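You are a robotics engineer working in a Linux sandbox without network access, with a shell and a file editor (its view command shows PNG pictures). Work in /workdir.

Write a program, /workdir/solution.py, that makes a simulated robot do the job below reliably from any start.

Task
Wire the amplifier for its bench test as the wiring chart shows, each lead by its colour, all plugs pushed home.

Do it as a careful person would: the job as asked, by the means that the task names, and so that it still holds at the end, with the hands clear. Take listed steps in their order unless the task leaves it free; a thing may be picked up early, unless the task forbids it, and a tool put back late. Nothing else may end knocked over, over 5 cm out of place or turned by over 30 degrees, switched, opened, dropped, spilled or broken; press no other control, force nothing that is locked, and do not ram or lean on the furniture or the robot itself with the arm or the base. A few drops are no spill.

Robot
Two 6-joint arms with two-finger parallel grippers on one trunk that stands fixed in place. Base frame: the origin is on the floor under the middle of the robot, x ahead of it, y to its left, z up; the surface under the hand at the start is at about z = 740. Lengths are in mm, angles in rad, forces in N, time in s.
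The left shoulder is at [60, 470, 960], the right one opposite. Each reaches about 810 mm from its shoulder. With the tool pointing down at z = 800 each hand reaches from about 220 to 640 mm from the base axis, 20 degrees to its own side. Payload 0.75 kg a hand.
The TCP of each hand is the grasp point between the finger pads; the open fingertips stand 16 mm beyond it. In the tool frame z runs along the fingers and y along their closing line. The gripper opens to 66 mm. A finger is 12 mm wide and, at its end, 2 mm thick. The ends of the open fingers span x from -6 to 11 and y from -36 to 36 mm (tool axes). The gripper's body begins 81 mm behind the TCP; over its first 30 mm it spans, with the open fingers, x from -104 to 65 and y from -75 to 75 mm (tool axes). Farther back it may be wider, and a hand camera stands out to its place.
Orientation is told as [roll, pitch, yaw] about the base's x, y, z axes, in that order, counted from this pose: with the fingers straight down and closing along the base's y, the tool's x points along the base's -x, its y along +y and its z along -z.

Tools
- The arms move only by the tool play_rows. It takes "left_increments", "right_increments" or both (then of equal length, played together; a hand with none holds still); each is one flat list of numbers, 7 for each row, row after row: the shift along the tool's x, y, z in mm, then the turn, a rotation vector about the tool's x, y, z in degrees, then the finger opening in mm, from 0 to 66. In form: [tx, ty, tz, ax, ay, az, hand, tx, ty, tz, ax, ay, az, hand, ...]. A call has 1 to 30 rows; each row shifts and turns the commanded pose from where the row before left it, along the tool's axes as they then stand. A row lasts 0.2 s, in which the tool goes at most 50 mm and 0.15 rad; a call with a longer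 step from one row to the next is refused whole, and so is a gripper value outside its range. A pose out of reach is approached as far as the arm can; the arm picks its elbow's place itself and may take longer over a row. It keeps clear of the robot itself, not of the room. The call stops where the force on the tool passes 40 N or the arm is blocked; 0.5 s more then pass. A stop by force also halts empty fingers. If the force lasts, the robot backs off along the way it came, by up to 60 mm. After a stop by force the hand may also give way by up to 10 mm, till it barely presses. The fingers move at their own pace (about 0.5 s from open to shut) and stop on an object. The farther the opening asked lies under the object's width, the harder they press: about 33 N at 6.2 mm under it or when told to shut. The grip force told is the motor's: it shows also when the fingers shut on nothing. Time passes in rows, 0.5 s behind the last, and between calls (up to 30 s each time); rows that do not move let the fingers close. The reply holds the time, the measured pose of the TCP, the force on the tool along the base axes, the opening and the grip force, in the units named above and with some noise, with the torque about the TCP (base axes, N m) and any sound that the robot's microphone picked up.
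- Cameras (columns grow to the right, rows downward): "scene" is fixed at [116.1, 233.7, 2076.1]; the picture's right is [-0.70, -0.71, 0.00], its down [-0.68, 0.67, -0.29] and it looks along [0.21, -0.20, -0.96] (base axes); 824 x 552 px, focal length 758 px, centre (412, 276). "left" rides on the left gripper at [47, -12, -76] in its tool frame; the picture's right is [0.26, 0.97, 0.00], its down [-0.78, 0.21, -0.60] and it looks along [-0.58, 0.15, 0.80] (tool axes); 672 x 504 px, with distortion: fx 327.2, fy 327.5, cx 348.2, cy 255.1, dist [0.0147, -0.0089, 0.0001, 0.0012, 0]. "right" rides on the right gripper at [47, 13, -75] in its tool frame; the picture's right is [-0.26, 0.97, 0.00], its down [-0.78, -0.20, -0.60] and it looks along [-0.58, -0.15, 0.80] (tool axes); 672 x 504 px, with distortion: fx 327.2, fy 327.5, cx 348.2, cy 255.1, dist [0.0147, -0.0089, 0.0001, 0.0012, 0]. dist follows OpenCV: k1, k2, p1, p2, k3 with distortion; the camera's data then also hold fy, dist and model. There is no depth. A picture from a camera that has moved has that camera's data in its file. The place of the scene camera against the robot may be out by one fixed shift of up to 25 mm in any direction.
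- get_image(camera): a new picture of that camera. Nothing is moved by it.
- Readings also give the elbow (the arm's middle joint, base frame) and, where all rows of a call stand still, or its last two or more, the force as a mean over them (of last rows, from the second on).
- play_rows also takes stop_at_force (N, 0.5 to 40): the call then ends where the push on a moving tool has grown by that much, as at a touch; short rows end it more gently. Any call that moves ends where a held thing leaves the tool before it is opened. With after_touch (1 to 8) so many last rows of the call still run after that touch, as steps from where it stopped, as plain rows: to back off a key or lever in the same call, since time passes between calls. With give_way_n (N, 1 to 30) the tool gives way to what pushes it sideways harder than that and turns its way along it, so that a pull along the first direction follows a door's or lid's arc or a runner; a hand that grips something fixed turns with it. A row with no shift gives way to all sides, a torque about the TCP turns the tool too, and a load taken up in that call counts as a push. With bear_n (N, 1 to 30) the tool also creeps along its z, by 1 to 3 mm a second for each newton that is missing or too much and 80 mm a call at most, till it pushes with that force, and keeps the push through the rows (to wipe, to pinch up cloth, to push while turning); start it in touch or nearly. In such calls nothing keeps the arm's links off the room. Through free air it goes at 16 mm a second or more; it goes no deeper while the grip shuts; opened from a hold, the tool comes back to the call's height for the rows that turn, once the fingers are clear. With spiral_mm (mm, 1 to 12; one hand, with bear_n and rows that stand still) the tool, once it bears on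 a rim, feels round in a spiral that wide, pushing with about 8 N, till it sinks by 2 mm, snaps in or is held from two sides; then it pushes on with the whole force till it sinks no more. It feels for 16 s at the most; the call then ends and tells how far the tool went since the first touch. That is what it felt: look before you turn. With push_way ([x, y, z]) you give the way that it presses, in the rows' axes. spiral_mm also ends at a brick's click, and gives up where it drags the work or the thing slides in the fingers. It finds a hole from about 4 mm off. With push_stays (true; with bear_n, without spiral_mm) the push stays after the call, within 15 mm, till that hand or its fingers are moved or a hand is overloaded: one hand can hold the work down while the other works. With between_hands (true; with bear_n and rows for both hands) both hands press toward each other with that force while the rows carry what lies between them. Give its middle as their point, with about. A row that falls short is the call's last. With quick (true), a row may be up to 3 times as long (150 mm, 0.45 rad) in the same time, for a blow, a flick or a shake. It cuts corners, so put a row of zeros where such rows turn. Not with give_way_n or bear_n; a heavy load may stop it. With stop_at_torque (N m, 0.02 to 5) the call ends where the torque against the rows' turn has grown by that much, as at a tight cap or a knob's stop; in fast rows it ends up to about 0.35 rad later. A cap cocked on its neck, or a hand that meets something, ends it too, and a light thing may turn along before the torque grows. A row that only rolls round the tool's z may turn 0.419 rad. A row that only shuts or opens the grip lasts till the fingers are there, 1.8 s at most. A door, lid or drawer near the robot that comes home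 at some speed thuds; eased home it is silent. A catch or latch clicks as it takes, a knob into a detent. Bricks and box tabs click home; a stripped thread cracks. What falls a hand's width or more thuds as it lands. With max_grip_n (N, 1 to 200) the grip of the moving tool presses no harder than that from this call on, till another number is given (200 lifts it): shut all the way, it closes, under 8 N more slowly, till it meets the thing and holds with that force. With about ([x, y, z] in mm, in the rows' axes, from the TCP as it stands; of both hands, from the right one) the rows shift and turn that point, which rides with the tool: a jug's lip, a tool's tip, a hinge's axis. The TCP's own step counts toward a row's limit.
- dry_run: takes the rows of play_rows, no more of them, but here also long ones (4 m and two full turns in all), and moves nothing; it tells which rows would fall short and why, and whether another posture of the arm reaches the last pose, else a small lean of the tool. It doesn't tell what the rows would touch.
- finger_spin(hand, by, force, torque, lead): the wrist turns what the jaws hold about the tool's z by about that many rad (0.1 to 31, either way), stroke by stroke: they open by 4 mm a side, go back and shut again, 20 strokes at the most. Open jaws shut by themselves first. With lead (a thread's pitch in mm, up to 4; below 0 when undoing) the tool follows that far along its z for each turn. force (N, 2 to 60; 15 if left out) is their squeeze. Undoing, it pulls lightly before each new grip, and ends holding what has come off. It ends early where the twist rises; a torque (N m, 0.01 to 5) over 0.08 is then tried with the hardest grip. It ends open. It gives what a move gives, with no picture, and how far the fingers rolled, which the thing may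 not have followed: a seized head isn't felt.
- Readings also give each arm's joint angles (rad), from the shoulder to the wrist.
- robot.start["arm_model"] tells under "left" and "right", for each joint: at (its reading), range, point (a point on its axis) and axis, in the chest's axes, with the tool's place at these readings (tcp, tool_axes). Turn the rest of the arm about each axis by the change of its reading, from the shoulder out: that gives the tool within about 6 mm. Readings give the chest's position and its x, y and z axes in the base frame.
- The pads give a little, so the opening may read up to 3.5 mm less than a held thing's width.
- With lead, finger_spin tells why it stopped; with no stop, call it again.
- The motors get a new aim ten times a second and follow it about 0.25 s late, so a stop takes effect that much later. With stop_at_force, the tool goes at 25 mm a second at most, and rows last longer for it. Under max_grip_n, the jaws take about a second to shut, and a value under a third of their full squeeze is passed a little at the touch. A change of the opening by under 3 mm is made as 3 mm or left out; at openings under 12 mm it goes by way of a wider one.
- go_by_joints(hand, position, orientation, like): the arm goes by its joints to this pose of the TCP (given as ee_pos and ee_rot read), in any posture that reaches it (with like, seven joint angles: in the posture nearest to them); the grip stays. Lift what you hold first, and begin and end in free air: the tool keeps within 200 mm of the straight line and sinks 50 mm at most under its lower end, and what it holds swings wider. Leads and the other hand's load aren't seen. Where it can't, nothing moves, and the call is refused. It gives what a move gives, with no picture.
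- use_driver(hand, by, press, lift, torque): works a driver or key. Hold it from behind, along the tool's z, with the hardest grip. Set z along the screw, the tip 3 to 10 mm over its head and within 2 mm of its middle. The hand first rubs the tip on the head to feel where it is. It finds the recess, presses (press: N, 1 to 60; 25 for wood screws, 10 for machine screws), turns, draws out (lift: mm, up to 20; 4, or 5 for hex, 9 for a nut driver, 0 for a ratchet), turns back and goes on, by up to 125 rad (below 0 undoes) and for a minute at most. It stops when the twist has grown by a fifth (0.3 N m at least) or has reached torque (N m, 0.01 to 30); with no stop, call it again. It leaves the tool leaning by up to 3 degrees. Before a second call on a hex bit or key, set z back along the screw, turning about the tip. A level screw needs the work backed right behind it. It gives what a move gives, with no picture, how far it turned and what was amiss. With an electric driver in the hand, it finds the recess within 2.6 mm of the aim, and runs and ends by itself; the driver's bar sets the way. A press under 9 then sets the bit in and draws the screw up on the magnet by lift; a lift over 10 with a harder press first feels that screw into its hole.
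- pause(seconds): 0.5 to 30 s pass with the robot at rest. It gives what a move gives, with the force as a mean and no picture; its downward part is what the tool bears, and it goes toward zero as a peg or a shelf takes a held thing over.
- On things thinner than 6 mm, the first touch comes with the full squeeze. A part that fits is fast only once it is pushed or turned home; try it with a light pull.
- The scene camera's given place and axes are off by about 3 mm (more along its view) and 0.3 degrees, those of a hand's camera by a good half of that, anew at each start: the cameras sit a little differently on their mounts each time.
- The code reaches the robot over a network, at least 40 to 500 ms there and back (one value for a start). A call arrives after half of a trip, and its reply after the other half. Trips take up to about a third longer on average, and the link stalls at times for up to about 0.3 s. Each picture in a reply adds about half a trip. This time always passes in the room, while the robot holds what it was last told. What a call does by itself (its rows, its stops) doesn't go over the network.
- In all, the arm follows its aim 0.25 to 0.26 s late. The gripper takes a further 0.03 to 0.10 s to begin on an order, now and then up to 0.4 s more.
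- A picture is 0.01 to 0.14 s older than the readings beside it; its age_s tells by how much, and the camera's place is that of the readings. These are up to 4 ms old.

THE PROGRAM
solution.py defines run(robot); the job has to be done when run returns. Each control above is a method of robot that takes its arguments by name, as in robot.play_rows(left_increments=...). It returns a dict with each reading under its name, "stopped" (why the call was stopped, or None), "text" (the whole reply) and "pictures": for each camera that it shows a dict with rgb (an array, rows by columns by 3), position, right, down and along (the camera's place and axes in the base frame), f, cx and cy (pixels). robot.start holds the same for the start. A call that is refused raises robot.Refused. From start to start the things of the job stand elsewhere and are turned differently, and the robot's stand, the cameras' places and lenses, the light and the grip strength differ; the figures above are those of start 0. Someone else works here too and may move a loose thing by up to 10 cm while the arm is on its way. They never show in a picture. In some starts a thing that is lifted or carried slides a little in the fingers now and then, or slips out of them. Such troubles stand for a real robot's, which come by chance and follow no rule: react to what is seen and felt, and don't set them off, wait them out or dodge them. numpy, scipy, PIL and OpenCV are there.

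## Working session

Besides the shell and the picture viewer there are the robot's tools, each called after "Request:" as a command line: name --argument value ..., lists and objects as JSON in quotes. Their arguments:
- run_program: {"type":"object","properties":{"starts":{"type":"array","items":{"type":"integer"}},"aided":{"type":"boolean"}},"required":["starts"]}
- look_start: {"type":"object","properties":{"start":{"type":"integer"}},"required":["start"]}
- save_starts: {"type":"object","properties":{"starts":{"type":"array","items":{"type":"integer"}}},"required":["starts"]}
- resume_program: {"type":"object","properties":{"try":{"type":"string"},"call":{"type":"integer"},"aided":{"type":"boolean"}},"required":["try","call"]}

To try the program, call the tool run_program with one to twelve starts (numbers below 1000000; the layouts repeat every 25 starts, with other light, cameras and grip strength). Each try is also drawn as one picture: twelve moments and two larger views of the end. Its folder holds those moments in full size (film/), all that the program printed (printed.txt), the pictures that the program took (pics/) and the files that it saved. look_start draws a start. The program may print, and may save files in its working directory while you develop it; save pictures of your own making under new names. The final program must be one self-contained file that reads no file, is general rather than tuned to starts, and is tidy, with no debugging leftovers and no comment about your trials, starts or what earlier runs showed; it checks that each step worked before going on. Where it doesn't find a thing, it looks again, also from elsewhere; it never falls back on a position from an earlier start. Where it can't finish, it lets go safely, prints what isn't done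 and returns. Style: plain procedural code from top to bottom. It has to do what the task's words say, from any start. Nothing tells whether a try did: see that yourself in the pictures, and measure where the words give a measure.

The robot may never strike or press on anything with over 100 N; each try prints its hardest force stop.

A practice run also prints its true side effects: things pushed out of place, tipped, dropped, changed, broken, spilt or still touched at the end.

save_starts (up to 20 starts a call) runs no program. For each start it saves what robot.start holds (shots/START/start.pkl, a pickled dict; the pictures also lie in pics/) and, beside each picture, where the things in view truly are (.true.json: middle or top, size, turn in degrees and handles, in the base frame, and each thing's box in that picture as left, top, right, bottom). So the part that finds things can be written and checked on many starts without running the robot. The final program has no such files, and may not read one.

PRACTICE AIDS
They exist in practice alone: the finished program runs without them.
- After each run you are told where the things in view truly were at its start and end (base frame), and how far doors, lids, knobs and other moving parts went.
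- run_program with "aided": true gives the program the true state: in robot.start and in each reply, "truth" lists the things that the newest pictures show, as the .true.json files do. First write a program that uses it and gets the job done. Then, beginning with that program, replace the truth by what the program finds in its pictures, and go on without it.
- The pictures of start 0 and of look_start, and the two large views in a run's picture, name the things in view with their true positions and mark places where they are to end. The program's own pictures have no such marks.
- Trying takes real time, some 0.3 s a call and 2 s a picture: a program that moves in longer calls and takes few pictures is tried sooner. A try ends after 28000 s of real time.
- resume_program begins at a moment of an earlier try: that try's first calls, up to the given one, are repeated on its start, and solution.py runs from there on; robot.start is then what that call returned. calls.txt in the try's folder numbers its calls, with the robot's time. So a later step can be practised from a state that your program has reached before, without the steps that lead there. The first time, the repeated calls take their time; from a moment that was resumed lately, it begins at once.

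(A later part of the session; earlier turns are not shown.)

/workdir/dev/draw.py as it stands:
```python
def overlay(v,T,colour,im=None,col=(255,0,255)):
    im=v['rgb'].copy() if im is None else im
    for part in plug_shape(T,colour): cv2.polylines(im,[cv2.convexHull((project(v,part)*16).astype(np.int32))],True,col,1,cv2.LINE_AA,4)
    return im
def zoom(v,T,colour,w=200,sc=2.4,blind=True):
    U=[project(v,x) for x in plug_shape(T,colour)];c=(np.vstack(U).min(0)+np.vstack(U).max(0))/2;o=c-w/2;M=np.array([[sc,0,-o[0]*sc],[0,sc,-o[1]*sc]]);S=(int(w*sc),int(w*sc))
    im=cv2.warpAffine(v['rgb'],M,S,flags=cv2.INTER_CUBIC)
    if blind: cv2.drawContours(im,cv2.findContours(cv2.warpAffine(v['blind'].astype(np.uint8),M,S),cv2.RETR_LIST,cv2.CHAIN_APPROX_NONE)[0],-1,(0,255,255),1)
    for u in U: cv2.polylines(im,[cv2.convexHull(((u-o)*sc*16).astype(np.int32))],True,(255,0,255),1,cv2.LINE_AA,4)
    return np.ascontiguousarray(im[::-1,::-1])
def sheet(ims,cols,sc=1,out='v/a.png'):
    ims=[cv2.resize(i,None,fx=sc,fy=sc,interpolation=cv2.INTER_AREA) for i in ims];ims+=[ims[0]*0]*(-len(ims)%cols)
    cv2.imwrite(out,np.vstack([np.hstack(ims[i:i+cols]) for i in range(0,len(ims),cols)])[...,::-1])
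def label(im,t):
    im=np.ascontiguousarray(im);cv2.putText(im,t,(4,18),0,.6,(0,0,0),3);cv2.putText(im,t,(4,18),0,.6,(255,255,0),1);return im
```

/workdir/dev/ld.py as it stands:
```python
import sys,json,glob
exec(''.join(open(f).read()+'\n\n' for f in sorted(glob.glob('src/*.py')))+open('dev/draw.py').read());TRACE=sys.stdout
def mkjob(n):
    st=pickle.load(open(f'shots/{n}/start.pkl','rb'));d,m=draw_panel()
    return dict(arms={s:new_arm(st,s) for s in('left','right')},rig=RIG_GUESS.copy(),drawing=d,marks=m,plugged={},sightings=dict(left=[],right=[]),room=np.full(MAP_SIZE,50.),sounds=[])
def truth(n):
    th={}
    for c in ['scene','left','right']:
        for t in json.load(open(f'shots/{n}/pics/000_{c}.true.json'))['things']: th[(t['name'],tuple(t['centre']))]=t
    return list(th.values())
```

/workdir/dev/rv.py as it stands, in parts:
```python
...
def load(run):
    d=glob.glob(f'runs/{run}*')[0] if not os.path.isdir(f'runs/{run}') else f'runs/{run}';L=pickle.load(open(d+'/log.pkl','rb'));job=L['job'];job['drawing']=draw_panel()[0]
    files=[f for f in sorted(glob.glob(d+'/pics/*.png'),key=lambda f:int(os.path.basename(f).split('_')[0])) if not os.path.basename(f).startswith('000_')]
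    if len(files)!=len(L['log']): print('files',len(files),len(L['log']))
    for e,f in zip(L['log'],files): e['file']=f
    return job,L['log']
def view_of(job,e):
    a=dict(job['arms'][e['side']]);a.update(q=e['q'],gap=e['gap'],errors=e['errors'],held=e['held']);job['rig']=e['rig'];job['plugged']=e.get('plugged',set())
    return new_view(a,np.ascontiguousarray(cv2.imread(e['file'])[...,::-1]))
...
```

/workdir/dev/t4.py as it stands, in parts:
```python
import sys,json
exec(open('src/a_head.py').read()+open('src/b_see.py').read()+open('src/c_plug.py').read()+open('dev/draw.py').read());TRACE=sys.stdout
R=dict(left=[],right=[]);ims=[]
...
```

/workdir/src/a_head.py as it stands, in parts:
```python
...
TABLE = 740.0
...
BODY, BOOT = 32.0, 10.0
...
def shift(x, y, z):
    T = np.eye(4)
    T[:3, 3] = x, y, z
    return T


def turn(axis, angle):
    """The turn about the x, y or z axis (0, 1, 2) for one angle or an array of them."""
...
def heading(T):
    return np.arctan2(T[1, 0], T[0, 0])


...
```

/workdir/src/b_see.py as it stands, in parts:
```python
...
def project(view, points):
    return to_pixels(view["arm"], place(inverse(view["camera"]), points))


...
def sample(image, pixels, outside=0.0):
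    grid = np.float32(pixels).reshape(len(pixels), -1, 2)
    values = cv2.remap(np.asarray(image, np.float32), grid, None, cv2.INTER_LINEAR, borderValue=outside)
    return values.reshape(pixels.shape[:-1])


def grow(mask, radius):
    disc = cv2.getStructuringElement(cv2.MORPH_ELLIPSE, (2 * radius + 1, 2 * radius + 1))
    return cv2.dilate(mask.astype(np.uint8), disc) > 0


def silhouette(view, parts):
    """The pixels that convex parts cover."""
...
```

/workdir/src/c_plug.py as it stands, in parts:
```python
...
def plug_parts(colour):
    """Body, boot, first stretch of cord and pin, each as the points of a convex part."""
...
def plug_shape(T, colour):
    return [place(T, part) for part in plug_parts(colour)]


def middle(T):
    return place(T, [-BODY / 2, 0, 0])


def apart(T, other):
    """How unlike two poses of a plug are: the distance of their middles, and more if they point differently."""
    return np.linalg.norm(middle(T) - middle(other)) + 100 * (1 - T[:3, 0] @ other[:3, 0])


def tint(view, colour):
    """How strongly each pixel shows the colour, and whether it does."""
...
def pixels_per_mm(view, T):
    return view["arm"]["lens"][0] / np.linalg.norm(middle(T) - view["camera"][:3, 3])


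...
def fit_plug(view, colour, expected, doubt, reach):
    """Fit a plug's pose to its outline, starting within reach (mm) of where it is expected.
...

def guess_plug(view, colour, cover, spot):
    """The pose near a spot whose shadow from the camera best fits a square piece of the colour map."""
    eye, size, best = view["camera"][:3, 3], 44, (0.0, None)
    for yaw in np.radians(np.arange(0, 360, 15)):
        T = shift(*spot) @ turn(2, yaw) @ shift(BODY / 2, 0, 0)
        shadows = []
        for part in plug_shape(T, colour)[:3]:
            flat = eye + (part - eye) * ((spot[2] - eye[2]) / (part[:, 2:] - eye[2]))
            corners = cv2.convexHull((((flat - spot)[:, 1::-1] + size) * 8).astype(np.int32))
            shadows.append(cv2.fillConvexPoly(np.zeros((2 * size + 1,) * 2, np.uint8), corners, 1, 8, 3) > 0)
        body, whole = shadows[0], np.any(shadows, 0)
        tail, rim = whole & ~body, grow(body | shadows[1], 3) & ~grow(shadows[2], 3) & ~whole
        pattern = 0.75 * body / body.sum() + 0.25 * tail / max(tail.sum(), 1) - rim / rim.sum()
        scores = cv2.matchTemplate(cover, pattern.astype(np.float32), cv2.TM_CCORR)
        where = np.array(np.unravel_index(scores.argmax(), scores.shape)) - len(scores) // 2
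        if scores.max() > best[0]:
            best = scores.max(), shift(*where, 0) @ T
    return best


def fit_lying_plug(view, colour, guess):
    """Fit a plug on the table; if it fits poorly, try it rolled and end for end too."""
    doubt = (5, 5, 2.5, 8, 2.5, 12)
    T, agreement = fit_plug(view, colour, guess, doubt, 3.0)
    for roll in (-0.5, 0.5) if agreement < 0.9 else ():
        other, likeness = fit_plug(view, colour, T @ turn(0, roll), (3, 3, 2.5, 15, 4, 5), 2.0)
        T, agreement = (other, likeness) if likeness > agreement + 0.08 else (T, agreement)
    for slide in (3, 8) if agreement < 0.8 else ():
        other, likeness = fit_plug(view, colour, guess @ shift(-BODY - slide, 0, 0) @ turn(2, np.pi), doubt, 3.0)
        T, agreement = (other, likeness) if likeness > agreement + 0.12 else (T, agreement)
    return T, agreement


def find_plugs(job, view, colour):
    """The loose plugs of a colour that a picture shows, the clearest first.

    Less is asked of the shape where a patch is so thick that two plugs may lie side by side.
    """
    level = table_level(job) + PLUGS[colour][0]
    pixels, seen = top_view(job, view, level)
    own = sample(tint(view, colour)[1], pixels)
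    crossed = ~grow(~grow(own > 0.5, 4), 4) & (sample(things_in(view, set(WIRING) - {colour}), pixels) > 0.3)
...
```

```bash
cd /workdir && cat > dev/t14.py <<'EOF'
exec(open('dev/rv.py').read().split("if __name__")[0])
# run:idx:colour ... ; shows candidates and the colour mask
ims=[]
for spec in sys.argv[1:]:
    run,i,col=spec.split(':');job,G=load(run);e=G[int(i)];v=view_of(job,e);job['dbg']=[];P=find_plugs(job,v,col)
    print(spec,e['tag'],'light',v['light'],[(np.round(middle(T)),round(np.degrees(heading(T))),round(float(s),2),round(float(a),2)) for c,T,s,a in job['dbg']],len(P))
    im=v['rgb'].copy()
    cv2.drawContours(im,cv2.findContours(tint(v,col)[1].astype(np.uint8),cv2.RETR_LIST,cv2.CHAIN_APPROX_NONE)[0],-1,(255,128,0),1)
    cv2.drawContours(im,cv2.findContours(v['blind'].astype(np.uint8),cv2.RETR_LIST,cv2.CHAIN_APPROX_NONE)[0],-1,(0,255,0),1)
    for c,T,s,a in job['dbg']: overlay(v,T,c,im,(0,255,255))
    for T in P: overlay(v,T,col,im)
    ims.append(label(im[::-1,::-1],spec))
sheet(ims,min(len(ims),3),1 if len(ims)<3 else .9)
EOF
python3 dev/t14.py 014_start4:58:black 014_start5:22:black 014_start6:77:black 014_start6:78:black 014_start11:28:black 014_start11:30:black
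```

```text
014_start4:58:black hover black light 133.0 [(array([ 334., -309.,  746.]), 69, 0.73, 0.53), (array([ 370., -323.,  746.]), 69, 0.56, 0.62), (array([ 370., -323.,  746.]), 69, 0.56, 0.64), (array([ 334., -309.,  746.]), 69, 0.64, 0.53), (array([ 334., -309.,  746.]), 69, 0.56, 0.53)] 0
014_start5:22:black hover black light 170.0 [(array([ 371., -312.,  749.]), -99, 0.72, 0.96)] 1
014_start6:77:black scan light 147.0 [(array([ 333., -351.,  746.]), 128, 0.63, 0.93)] 1
014_start6:78:black hover black light 130.0 [(array([ 332., -353.,  744.]), 128, 0.52, 0.7)] 1
014_start11:28:black hover black light 153.0 [(array([ 440., -107.,  746.]), 96, 0.59, 0.74), (array([ 402., -112.,  747.]), -84, 0.61, 0.92)] 2
014_start11:30:black hover black light 140.0 [(array([ 401., -111.,  745.]), 97, 0.64, 0.57), (array([ 439., -108.,  747.]), 96, 0.66, 0.99), (array([ 401., -111.,  745.]), 97, 0.64, 0.57), (array([ 401., -111.,  746.]), 97, 0.57, 0.68)] 2
```

View /workdir/v/a.png

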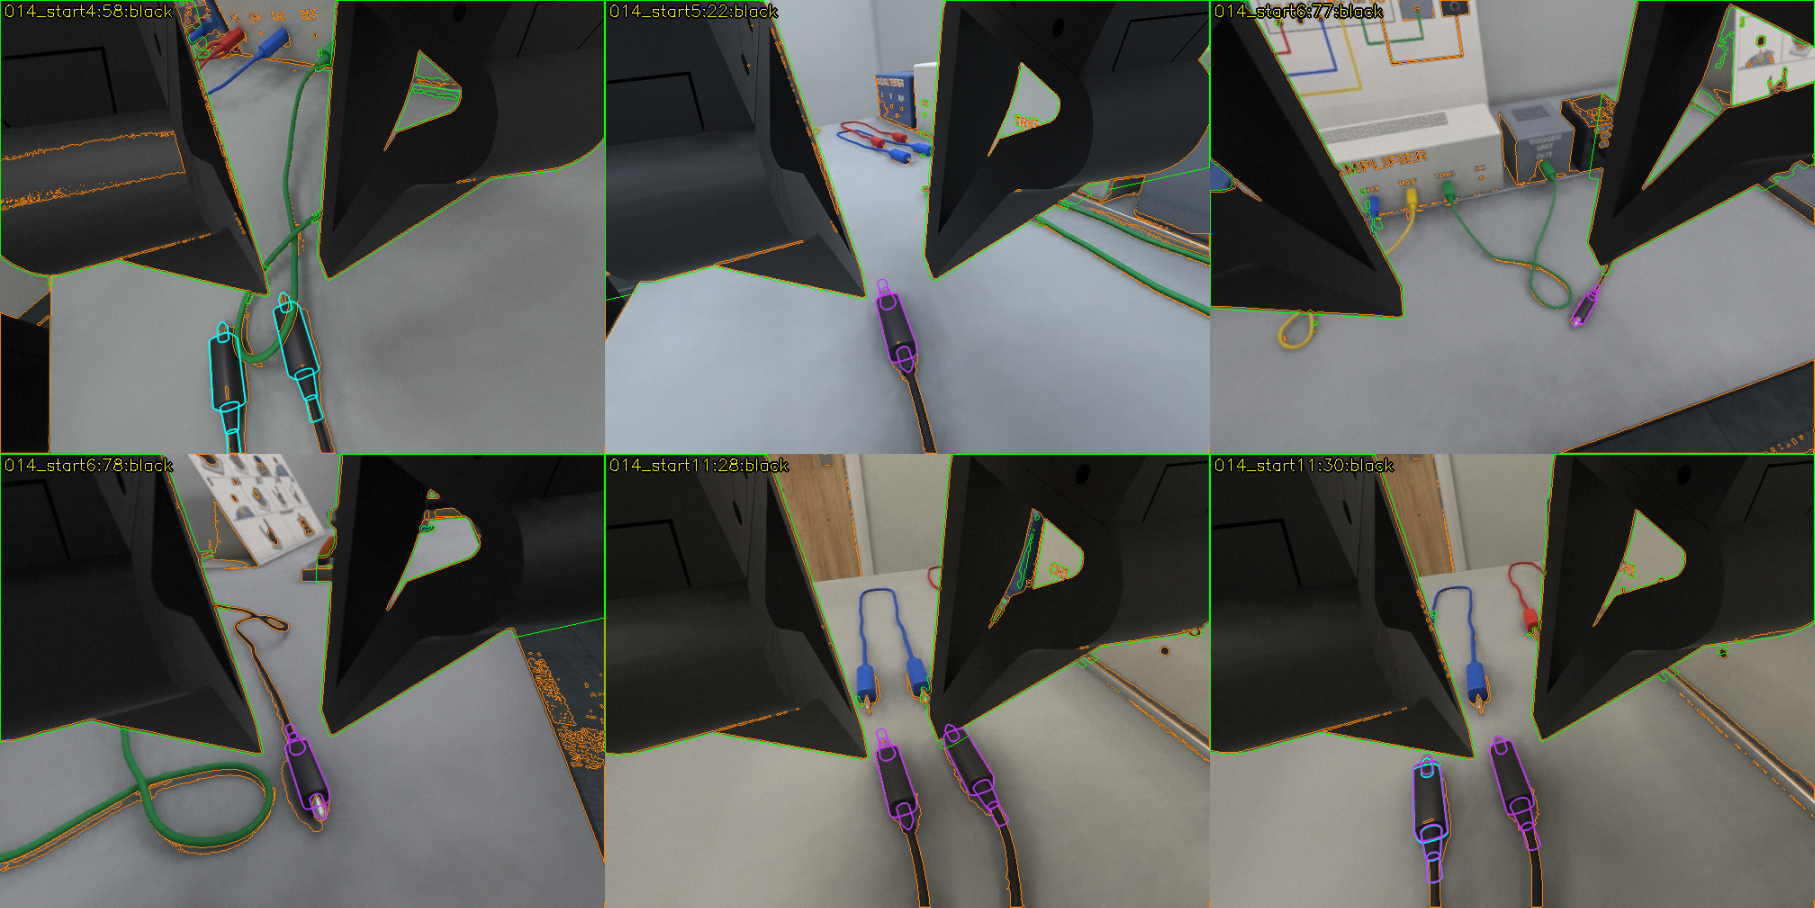

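```bash
cd /workdir && cat > dev/t15.py <<'EOF'
exec(open('dev/rv.py').read().split("if __name__")[0])
ims=[]
for spec in sys.argv[1:]:
    run,i,col=spec.split(':');job,G=load(run);e=G[int(i)];v=view_of(job,e);job['dbg']=[]
    def fl(view,colour,guess):
        T,a=fit_plug(view,colour,guess,(5, 5, 2.5, 8, 2.5, 12),3.0);T2,a2=fit_plug(view,colour,T,(5, 5, 2.5, 8, 2.5, 12),3.0)
        print(spec,middle(guess),middle(T),middle(T2),round(a,2),round(a2,2));ims.extend(label(zoom(v,X,col,130,2.3,False),f'{spec[4:]} {b:.2f}') for X,b in ((guess,0),(T,a),(T2,a2)));return T2,a2
    fit_lying_plug=fl;find_plugs(job,v,col)
sheet(ims[:24],6)
EOF
python3 dev/t15.py 014_start5:22:black 014_start6:77:black 014_start6:78:black 014_start11:28:black 014_start4:58:black
```

```text
014_start5:22:black [ 369.  -325.   747.4] [ 370.1 -320.3  749. ] [ 371.  -314.6  749.1] 0.57 0.74
014_start6:77:black [ 338.  -359.   747.6] [ 336.3 -355.6  747. ] [ 332.6 -350.5  745.3] 0.59 0.82
014_start6:78:black [ 341.  -362.   747.6] [ 344.6 -363.4  748.1] [ 348.1 -365.   748.9] 0.16 0.17
014_start6:78:black [ 342.  -363.   747.6] [ 345.  -364.4  748.3] [ 348.5 -365.6  749.2] 0.16 0.18
014_start11:28:black [ 439.  -110.   747.1] [ 439.6 -107.1  746.3] [ 439.6 -106.9  746.1] 0.74 0.74
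014_start11:28:black [ 404.  -120.   747.1] [ 402.2 -116.3  747.7] [ 401.7 -112.   747. ] 0.68 0.91
014_start4:58:black [ 334.  -310.   746.1] [ 334.2 -309.4  745.8] [ 334.1 -309.3  745.7] 0.53 0.54
014_start4:58:black [ 364.  -338.   746.1] [ 364.1 -337.7  745.9] [ 363.2 -339.8  745.8] 0.34 0.33
014_start4:58:black [ 372.  -325.   746.1] [ 369.7 -323.4  745.9] [ 369.7 -323.5  746. ] 0.64 0.64
014_start4:58:black [ 334.  -310.   746.1] [ 334.2 -309.4  745.8] [ 334.1 -309.3  745.7] 0.53 0.54
014_start4:58:black [ 334.  -312.   746.1] [ 334.2 -309.4  745.9] [ 334.2 -309.3  745.8] 0.53 0.53
```

View /workdir/v/a.png

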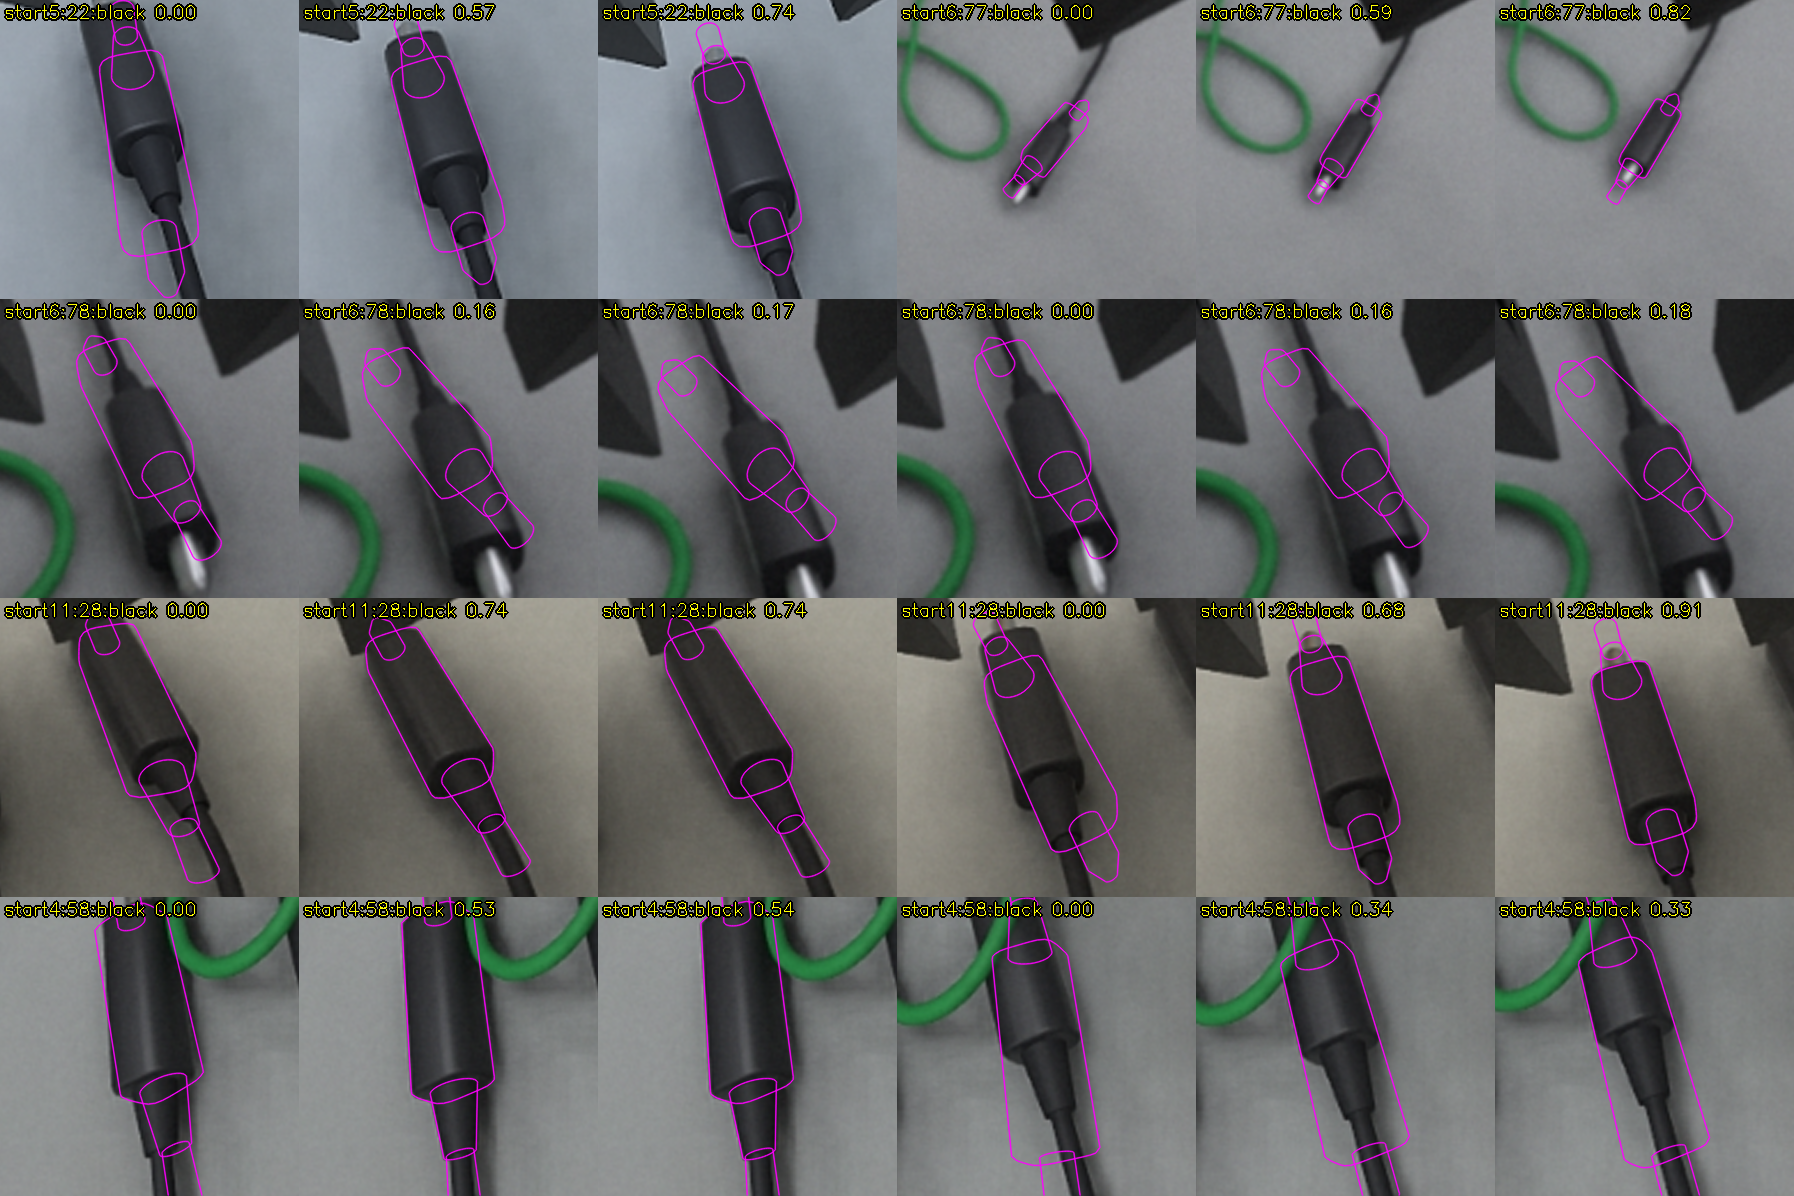

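```bash
cd /workdir && cat > dev/t16.py <<'EOF'
exec(open('dev/rv.py').read().split("if __name__")[0])
R=[]
for d in sorted(glob.glob('runs/01[34]*')):
    run=os.path.basename(d);job,G=load(run)
    for i,e in enumerate(G):
        t=e['tag'] or ''
        F=[T for c,T in e.get('fits',[]) if c=='black'] if t=='scan' else [e['fit'][1]] if t in('hover black','near black') and 'fit' in e else []
        if not F: continue
        v=view_of(job,e)
        size = int(30 * v["arm"]["lens"][0] / (v["camera"][2, 3] - TABLE))
        ground = cv2.morphologyEx(cv2.blur(v["grey"], (3, 3)), cv2.MORPH_CLOSE, np.ones((size, size)))
        for T in F:
            T,ag=fit_plug(v,'black',T,(3,3,1.5,6,2,5),3)
            if ag<.85: continue
            body=silhouette(v,plug_shape(T,'black')[:1]);al=silhouette(v,plug_shape(T,'black'));mm=max(round(pixels_per_mm(v,T)),1)
            ins=~grow(~body,1)&~v['blind'];rim=grow(body,3*mm)&~grow(al,1)&~v['blind']
            r=v['grey']/v['light'];g=v['grey']/ground
            R.append((t[:4],run,i,*np.percentile(r[ins],(50,80,95)),*np.percentile(r[rim],(10,30,50)),*np.percentile(g[ins],(50,80,95)),*np.percentile(g[rim],(10,30,50))))
pickle.dump(R,open('v/black.pkl','wb'))
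np.set_printoptions(precision=2)
for k in('scan','hove','near'):
    A=np.array([r[3:] for r in R if r[0]==k]);print(k,len(A));print(np.percentile(A,(0,5,50,95,100),axis=0))
EOF
python3 dev/t16.py
```

```text
scan 99
[[0.31 0.34 0.4  0.48 0.52 0.61 0.32 0.36 0.47 0.57 0.66 0.72]
 [0.32 0.37 0.45 0.53 0.59 0.64 0.36 0.42 0.51 0.59 0.69 0.78]
 [0.35 0.43 0.51 0.65 0.7  0.75 0.39 0.49 0.6  0.72 0.78 0.83]
 [0.39 0.5  0.65 0.73 0.78 0.87 0.43 0.54 0.67 0.79 0.83 0.88]
 [0.42 0.57 0.78 0.81 0.84 0.92 0.46 0.55 0.76 0.8  0.84 0.89]]
hove 35
[[0.26 0.3  0.32 0.34 0.49 0.55 0.32 0.35 0.38 0.41 0.59 0.65]
 [0.27 0.3  0.33 0.41 0.53 0.58 0.33 0.36 0.4  0.5  0.65 0.72]
 [0.32 0.35 0.4  0.54 0.59 0.66 0.36 0.41 0.47 0.64 0.7  0.76]
 [0.34 0.4  0.52 0.6  0.65 0.7  0.4  0.47 0.62 0.7  0.76 0.83]
 [0.36 0.49 0.65 0.62 0.66 0.71 0.49 0.67 0.89 0.73 0.77 0.83]]
near 33
[[0.21 0.24 0.26 0.32 0.42 0.48 0.31 0.35 0.38 0.43 0.57 0.7 ]
 [0.23 0.26 0.29 0.37 0.47 0.53 0.32 0.35 0.39 0.51 0.66 0.72]
 [0.27 0.31 0.34 0.48 0.53 0.59 0.35 0.39 0.43 0.64 0.71 0.77]
 [0.3  0.35 0.45 0.55 0.59 0.64 0.41 0.45 0.61 0.7  0.77 0.87]
 [0.31 0.46 0.62 0.57 0.6  0.67 0.43 0.61 0.85 0.73 0.78 0.87]]
```

```bash
cd /workdir && cat > dev/t17.py <<'EOF'
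exec(open('dev/rv.py').read().split("if __name__")[0])
ims=[];gp=guess_plug
for spec in sys.argv[1:]:
    run,i,col=spec.split(':');job,G=load(run);e=G[int(i)];v=view_of(job,e)
    def guess_plug(view,colour,cover,spot):
        s,T=gp(view,colour,cover,spot);print(spec,spot,s,T is not None and middle(T));ims.append(label(cv2.resize(np.uint8(cover*255)[::-1,::-1,None].repeat(3,2),None,fx=3,fy=3,interpolation=0),spec[4:]));return s,T
    find_plugs(job,v,col)
sheet(ims[:15],5)
EOF
python3 dev/t17.py 014_start5:22:black 014_start6:77:black 014_start6:78:black 014_start11:28:black
```

```text
014_start5:22:black [ 372.  -312.   747.4] 0.7199377 [ 369.  -325.   747.4]
014_start5:22:black [ 227.  -218.   747.4] 0.2769578 [ 221.  -202.   747.4]
014_start5:22:black [ 368.  -331.   747.4] 0.321315 [ 367.  -340.   747.4]
014_start5:22:black [ 548.  -343.   747.4] 0.20941235 [ 539.  -328.   747.4]
014_start6:77:black [ 332.  -349.   747.6] 0.6324365 [ 338.  -359.   747.6]
014_start6:77:black [ 176.  -459.   747.6] 0.254071 [ 180.  -451.   747.6]
014_start6:78:black [ 205.  -473.   747.6] 0.33283997 [ 219.  -472.   747.6]
014_start6:78:black [ 330.  -346.   747.6] 0.51366335 [ 341.  -362.   747.6]
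014_start6:78:black [ 210.  -441.   747.6] 0.4041429 [ 209.  -440.   747.6]
014_start6:78:black [ 211.  -461.   747.6] 0.35729906 [ 207.  -445.   747.6]
014_start6:78:black [ 212.  -484.   747.6] 0.33411068 [ 219.  -473.   747.6]
014_start6:78:black [ 212.  -421.   747.6] 0.41043246 [ 217.  -415.   747.6]
014_start6:78:black [ 223.  -384.   747.6] 0.4220907 [ 223.  -381.   747.6]
014_start11:28:black [ 438.  -105.   747.1] 0.5899085 [ 439.  -110.   747.1]
014_start11:28:black [ 401.  -104.   747.1] 0.6065782 [ 404.  -120.   747.1]
014_start11:28:black [ 405.  -132.   747.1] 0.3337904 [ 405.  -134.   747.1]
```

View /workdir/v/a.png

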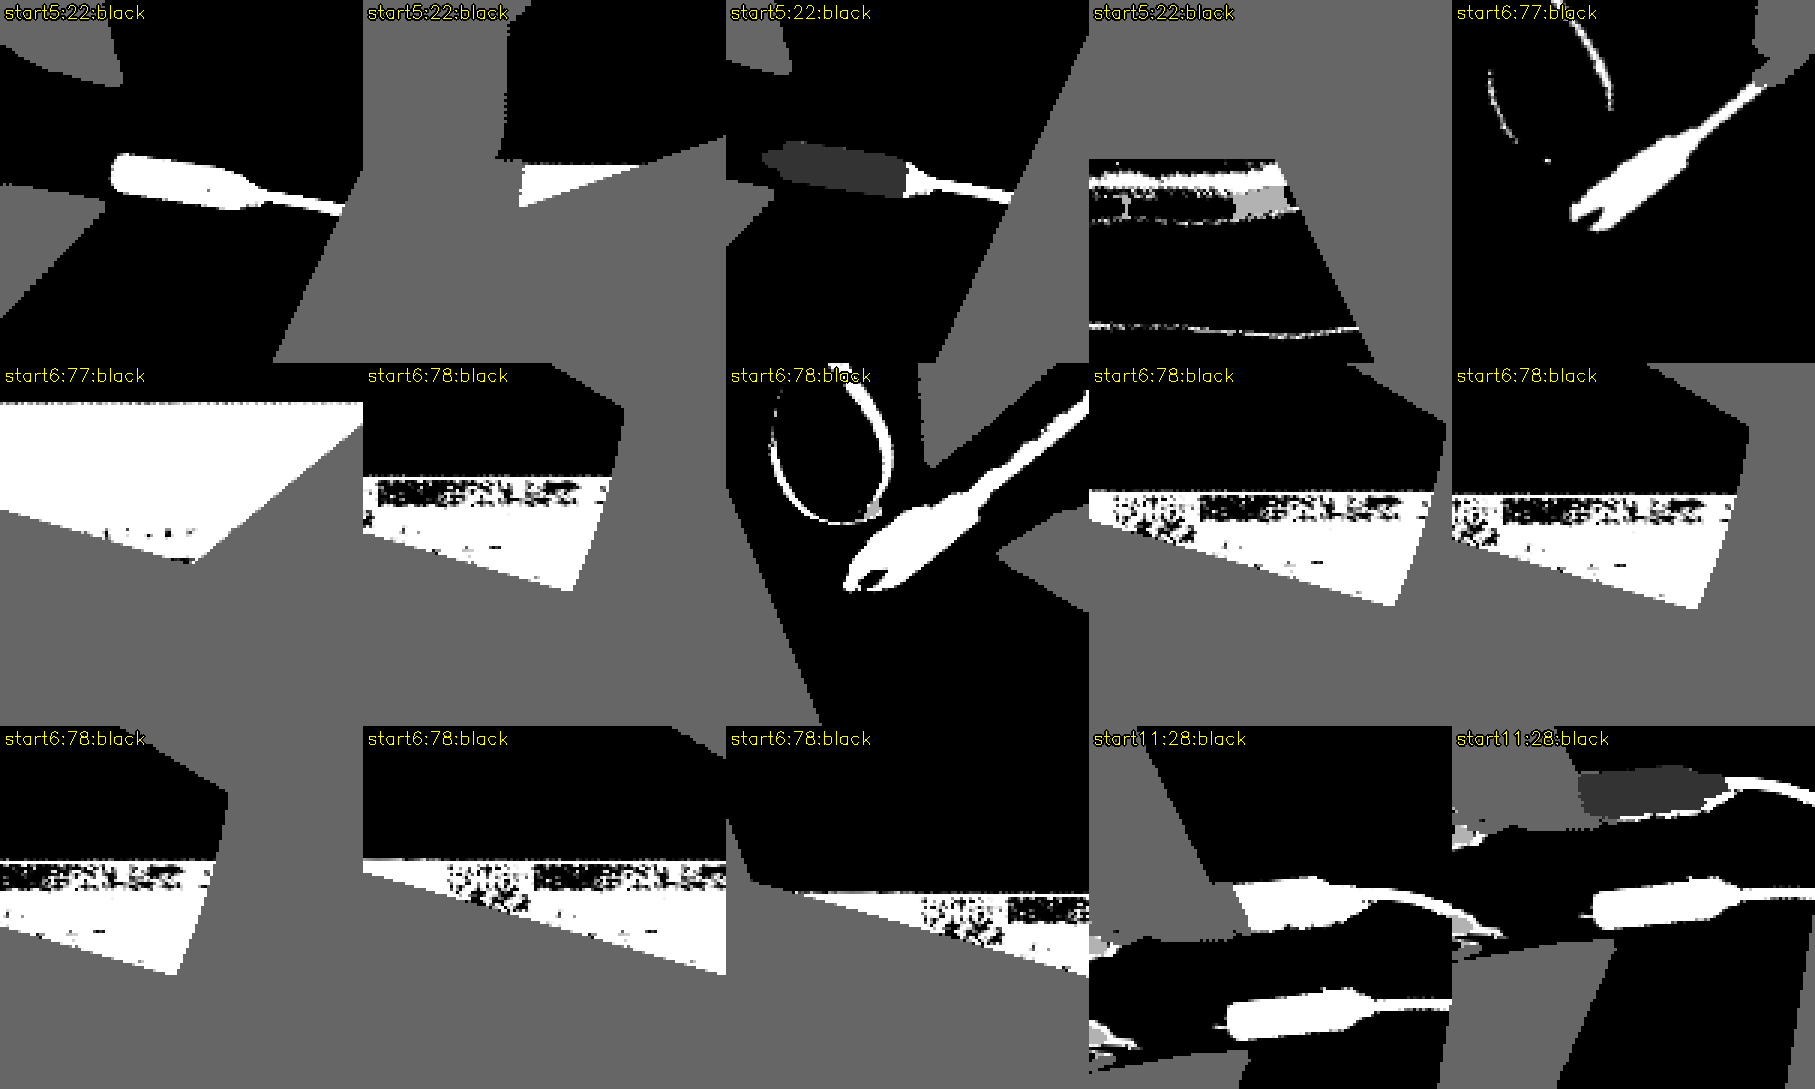

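```bash
cd /workdir && cp src/c_plug.py bak/c_plug014.py && python3 - <<'EOF'
s=open('src/c_plug.py').read()
a=s.index('def guess_plug');b=s.index('def find_plugs')
s=s[:a]+'''def guess_plug(view, colour, cover, spot):
    """The pose near a spot whose shadow from the camera best fits a square piece of the colour map."""
    eye, size, best = view["camera"][:3, 3], 44, (0.0, None)
    parts = plug_parts(colour)[:3]
    parts.append(parts[2] * [-1.2, 1, 1] - [BODY + 6, 0, 0])  # where the cord would be, end for end
    for yaw in np.radians(np.arange(0, 360, 10)):
        T = shift(*spot) @ turn(2, yaw) @ shift(BODY / 2, 0, 0)
        shadows = []
        for part in (place(T, part) for part in parts):
            flat = eye + (part - eye) * ((spot[2] - eye[2]) / (part[:, 2:] - eye[2]))
            corners = cv2.convexHull((((flat - spot)[:, 1::-1] + size) * 8).astype(np.int32))
            shadows.append(cv2.fillConvexPoly(np.zeros((2 * size + 1,) * 2, np.uint8), corners, 1, 8, 3) > 0)
        body, boot, cord, ahead = shadows
        rim = grow(body | boot, 3) & ~grow(cord, 3) & ~body & ~boot
        weighted = (0.75, body), (0.25, (boot | cord) & ~body), (-1, rim), (-0.15, ahead & ~body)
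        pattern = sum(weight * mask / max(mask.sum(), 1) for weight, mask in weighted)
        scores = cv2.matchTemplate(cover, pattern.astype(np.float32), cv2.TM_CCORR)
        where = np.array(np.unravel_index(scores.argmax(), scores.shape)) - len(scores) // 2
        if scores.max() > best[0]:
            best = scores.max(), shift(*where, 0) @ T
    return best


def cord_share(view, colour, T):
    """How surely a picture shows the cord behind a plug: from 0 to 1, and a half where it is hidden."""
    pixels = project(view, place(T, np.mgrid[-BODY - 22:-BODY - 11, -2:3, 0:1].T[0]))
    return np.where(sample(view["blind"], pixels, 1.0) > 0.5, 0.5, sample(tint(view, colour)[1], pixels)).max(0).mean()


def fit_lying_plug(view, colour, guess):
    """Fit a plug on the table, with its cord at the right end; if it fits poorly, try it rolled too."""
    doubt = (5, 5, 2.5, 8, 2.5, 12)
    T, agreement = fit_plug(view, colour, guess, doubt, 3.0)
    for roll in (0, -0.5, 0.5):
        if agreement < 0.9:
            other, likeness = fit_plug(view, colour, T @ turn(0, roll), (3, 3, 2.5, 15, 4, 5), 2.5)
            T, agreement = (other, likeness) if likeness > agreement + 0.16 * abs(roll) else (T, agreement)
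    turned = T @ shift(-BODY, 0, 0) @ turn(2, np.pi)
    if cord_share(view, colour, turned) > cord_share(view, colour, T) + 0.35:
        return fit_plug(view, colour, turned, doubt, 3.0)
    return T, agreement


'''+s[b:]
open('src/c_plug.py','w').write(s)
EOF
cat > dev/t18.py <<'EOF'
exec(open('dev/rv.py').read().split("if __name__")[0])
# regression: the detector now against what was logged
ims=[];n=0;same=0
for d in sorted(sum((glob.glob(f'runs/{p}*') for p in sys.argv[2:]),[])):
    run=os.path.basename(d);job,G=load(run)
    cols={}
    cur=None
    for l in open(d+'/trace.txt'):
        if l.startswith('   PIC'): cur=int(l.split()[1])
        if l.startswith('   found'): cols.setdefault(cur,[]).append(l.split()[1])
    for i,e in enumerate(G):
        t=e['tag'] or ''
        C=cols.get(i,[]) if t=='scan' else [t[6:]] if t.startswith('hover') else []
        C=[c for c in C if sys.argv[1] in('all',c)]
        if not C or i>110: continue
        v=view_of(job,e)
        for c in C:
            old=[T for k,T in e.get('fits',[]) if k==c] if t=='scan' else [e['fit'][1]] if 'fit' in e else []
            job['dbg']=[];P=find_plugs(job,v,c);info={id(T):(s,a) for _,T,s,a in job['dbg']}
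            for T in old:
                n+=1
                if min((apart(T,p) for p in P),default=99)<4: same+=1
                else: print(run,i,t,c,'LOST',middle(T));ims.append(label(zoom(v,T,c,150,2,False),f'{run[9:]}:{i} lost'))
            for p in P:
                if min((apart(T,p) for T in old),default=99)>=4 and (t=='scan' or not old or info[id(p)][1]<.75):
                    print(run,i,t,c,'NEW',middle(p),'%.2f %.2f'%info[id(p)]);ims.append(label(zoom(v,p,c,150,2,False),f'{run[9:]}:{i} new %.2f'%info[id(p)][1]))
print(n,same)
for k in range(0,len(ims),24): sheet(ims[k:k+24],6,1,f'v/{sys.argv[1]}{k//24}.png')
EOF
(python3 dev/t18.py black 014 > v/black.txt &  python3 dev/t18.py blue 014 013 > v/blue.txt; wait); cat v/black.txt v/blue.txt
```

```text
014_start10 14 scan black LOST [ 375.4 -221.3  747.2]
014_start10 14 scan black NEW [ 374.8 -219.   747.4] 0.80 1.00
014_start10 17 hover black black NEW [ 342.6 -241.   747.3] 0.71 0.63
014_start11 28 hover black black NEW [ 401.7 -112.   747. ] 0.80 0.98
014_start11 28 hover black black NEW [ 439.6 -107.   746.2] 0.58 0.76
014_start11 30 hover black black NEW [ 401.4 -111.3  746.2] 0.72 0.67
014_start13 18 hover black black NEW [ 357.1 -160.9  745.4] 0.76 0.66
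014_start14 56 hover black black NEW [ 272.6 -210.2  745.8] 0.87 0.64
014_start4 57 hover black black NEW [ 334.  -309.   745.3] 0.72 0.64
014_start4 58 hover black black NEW [ 369.7 -323.5  746. ] 0.71 0.64
014_start5 17 hover black black NEW [ 371.4 -307.7  746.6] 0.70 0.66
014_start5 22 hover black black NEW [ 371.7 -311.   747.5] 0.87 1.00
014_start6 68 scan black LOST [ 346.8 -335.1  746.9]
014_start6 77 scan black LOST [ 333.2 -350.9  744. ]
014_start6 77 scan black NEW [ 331.9 -349.8  746.5] 0.75 1.00
014_start6 78 hover black black NEW [ 332.2 -353.4  743.3] 0.59 0.73
014_start7 61 hover black black NEW [ 305.8 -239.   746.5] 0.78 0.63
014_start8 59 hover black black NEW [ 274.  -149.2  744.8] 0.76 0.67
014_start9 37 hover black black NEW [ 317.7 -265.2  746.7] 0.70 0.64
014_start9 38 hover black black NEW [ 317.5 -264.9  746.5] 0.72 0.63
124 121
013_start12 33 scan blue NEW [ 397.4 -114.6  743.5] 0.59 0.91
013_start12 37 hover blue blue NEW [367.9 -55.2 745.4] 0.84 0.67
013_start12 39 scan blue NEW [351.1  -2.6 744.2] 0.87 0.94
013_start12 39 scan blue NEW [358.  -18.2 744.3] 0.72 0.62
013_start12 41 scan blue NEW [350.2   1.2 745.1] 0.74 0.92
013_start12 42 hover blue blue NEW [355.5 -17.3 745.9] 0.72 1.00
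013_start12 42 hover blue blue NEW [347.6  -1.6 748.8] 0.68 0.61
013_start12 43 scan blue NEW [351.3  -2.4 743.3] 0.88 0.92
013_start12 43 scan blue NEW [357.8 -17.7 744.4] 0.73 0.61
013_start12 45 scan blue NEW [349.5   0.8 745. ] 0.76 0.95
013_start12 46 hover blue blue NEW [345.6   0.1 747.2] 0.87 0.69
013_start3 31 hover blue blue NEW [464.5 -36.6 747. ] 0.86 1.00
013_start3 31 hover blue blue NEW [435.  -60.7 746.4] 0.77 0.79
014_start14 12 scan blue NEW [399.9 -39.2 746. ] 0.60 0.86
195 195
```

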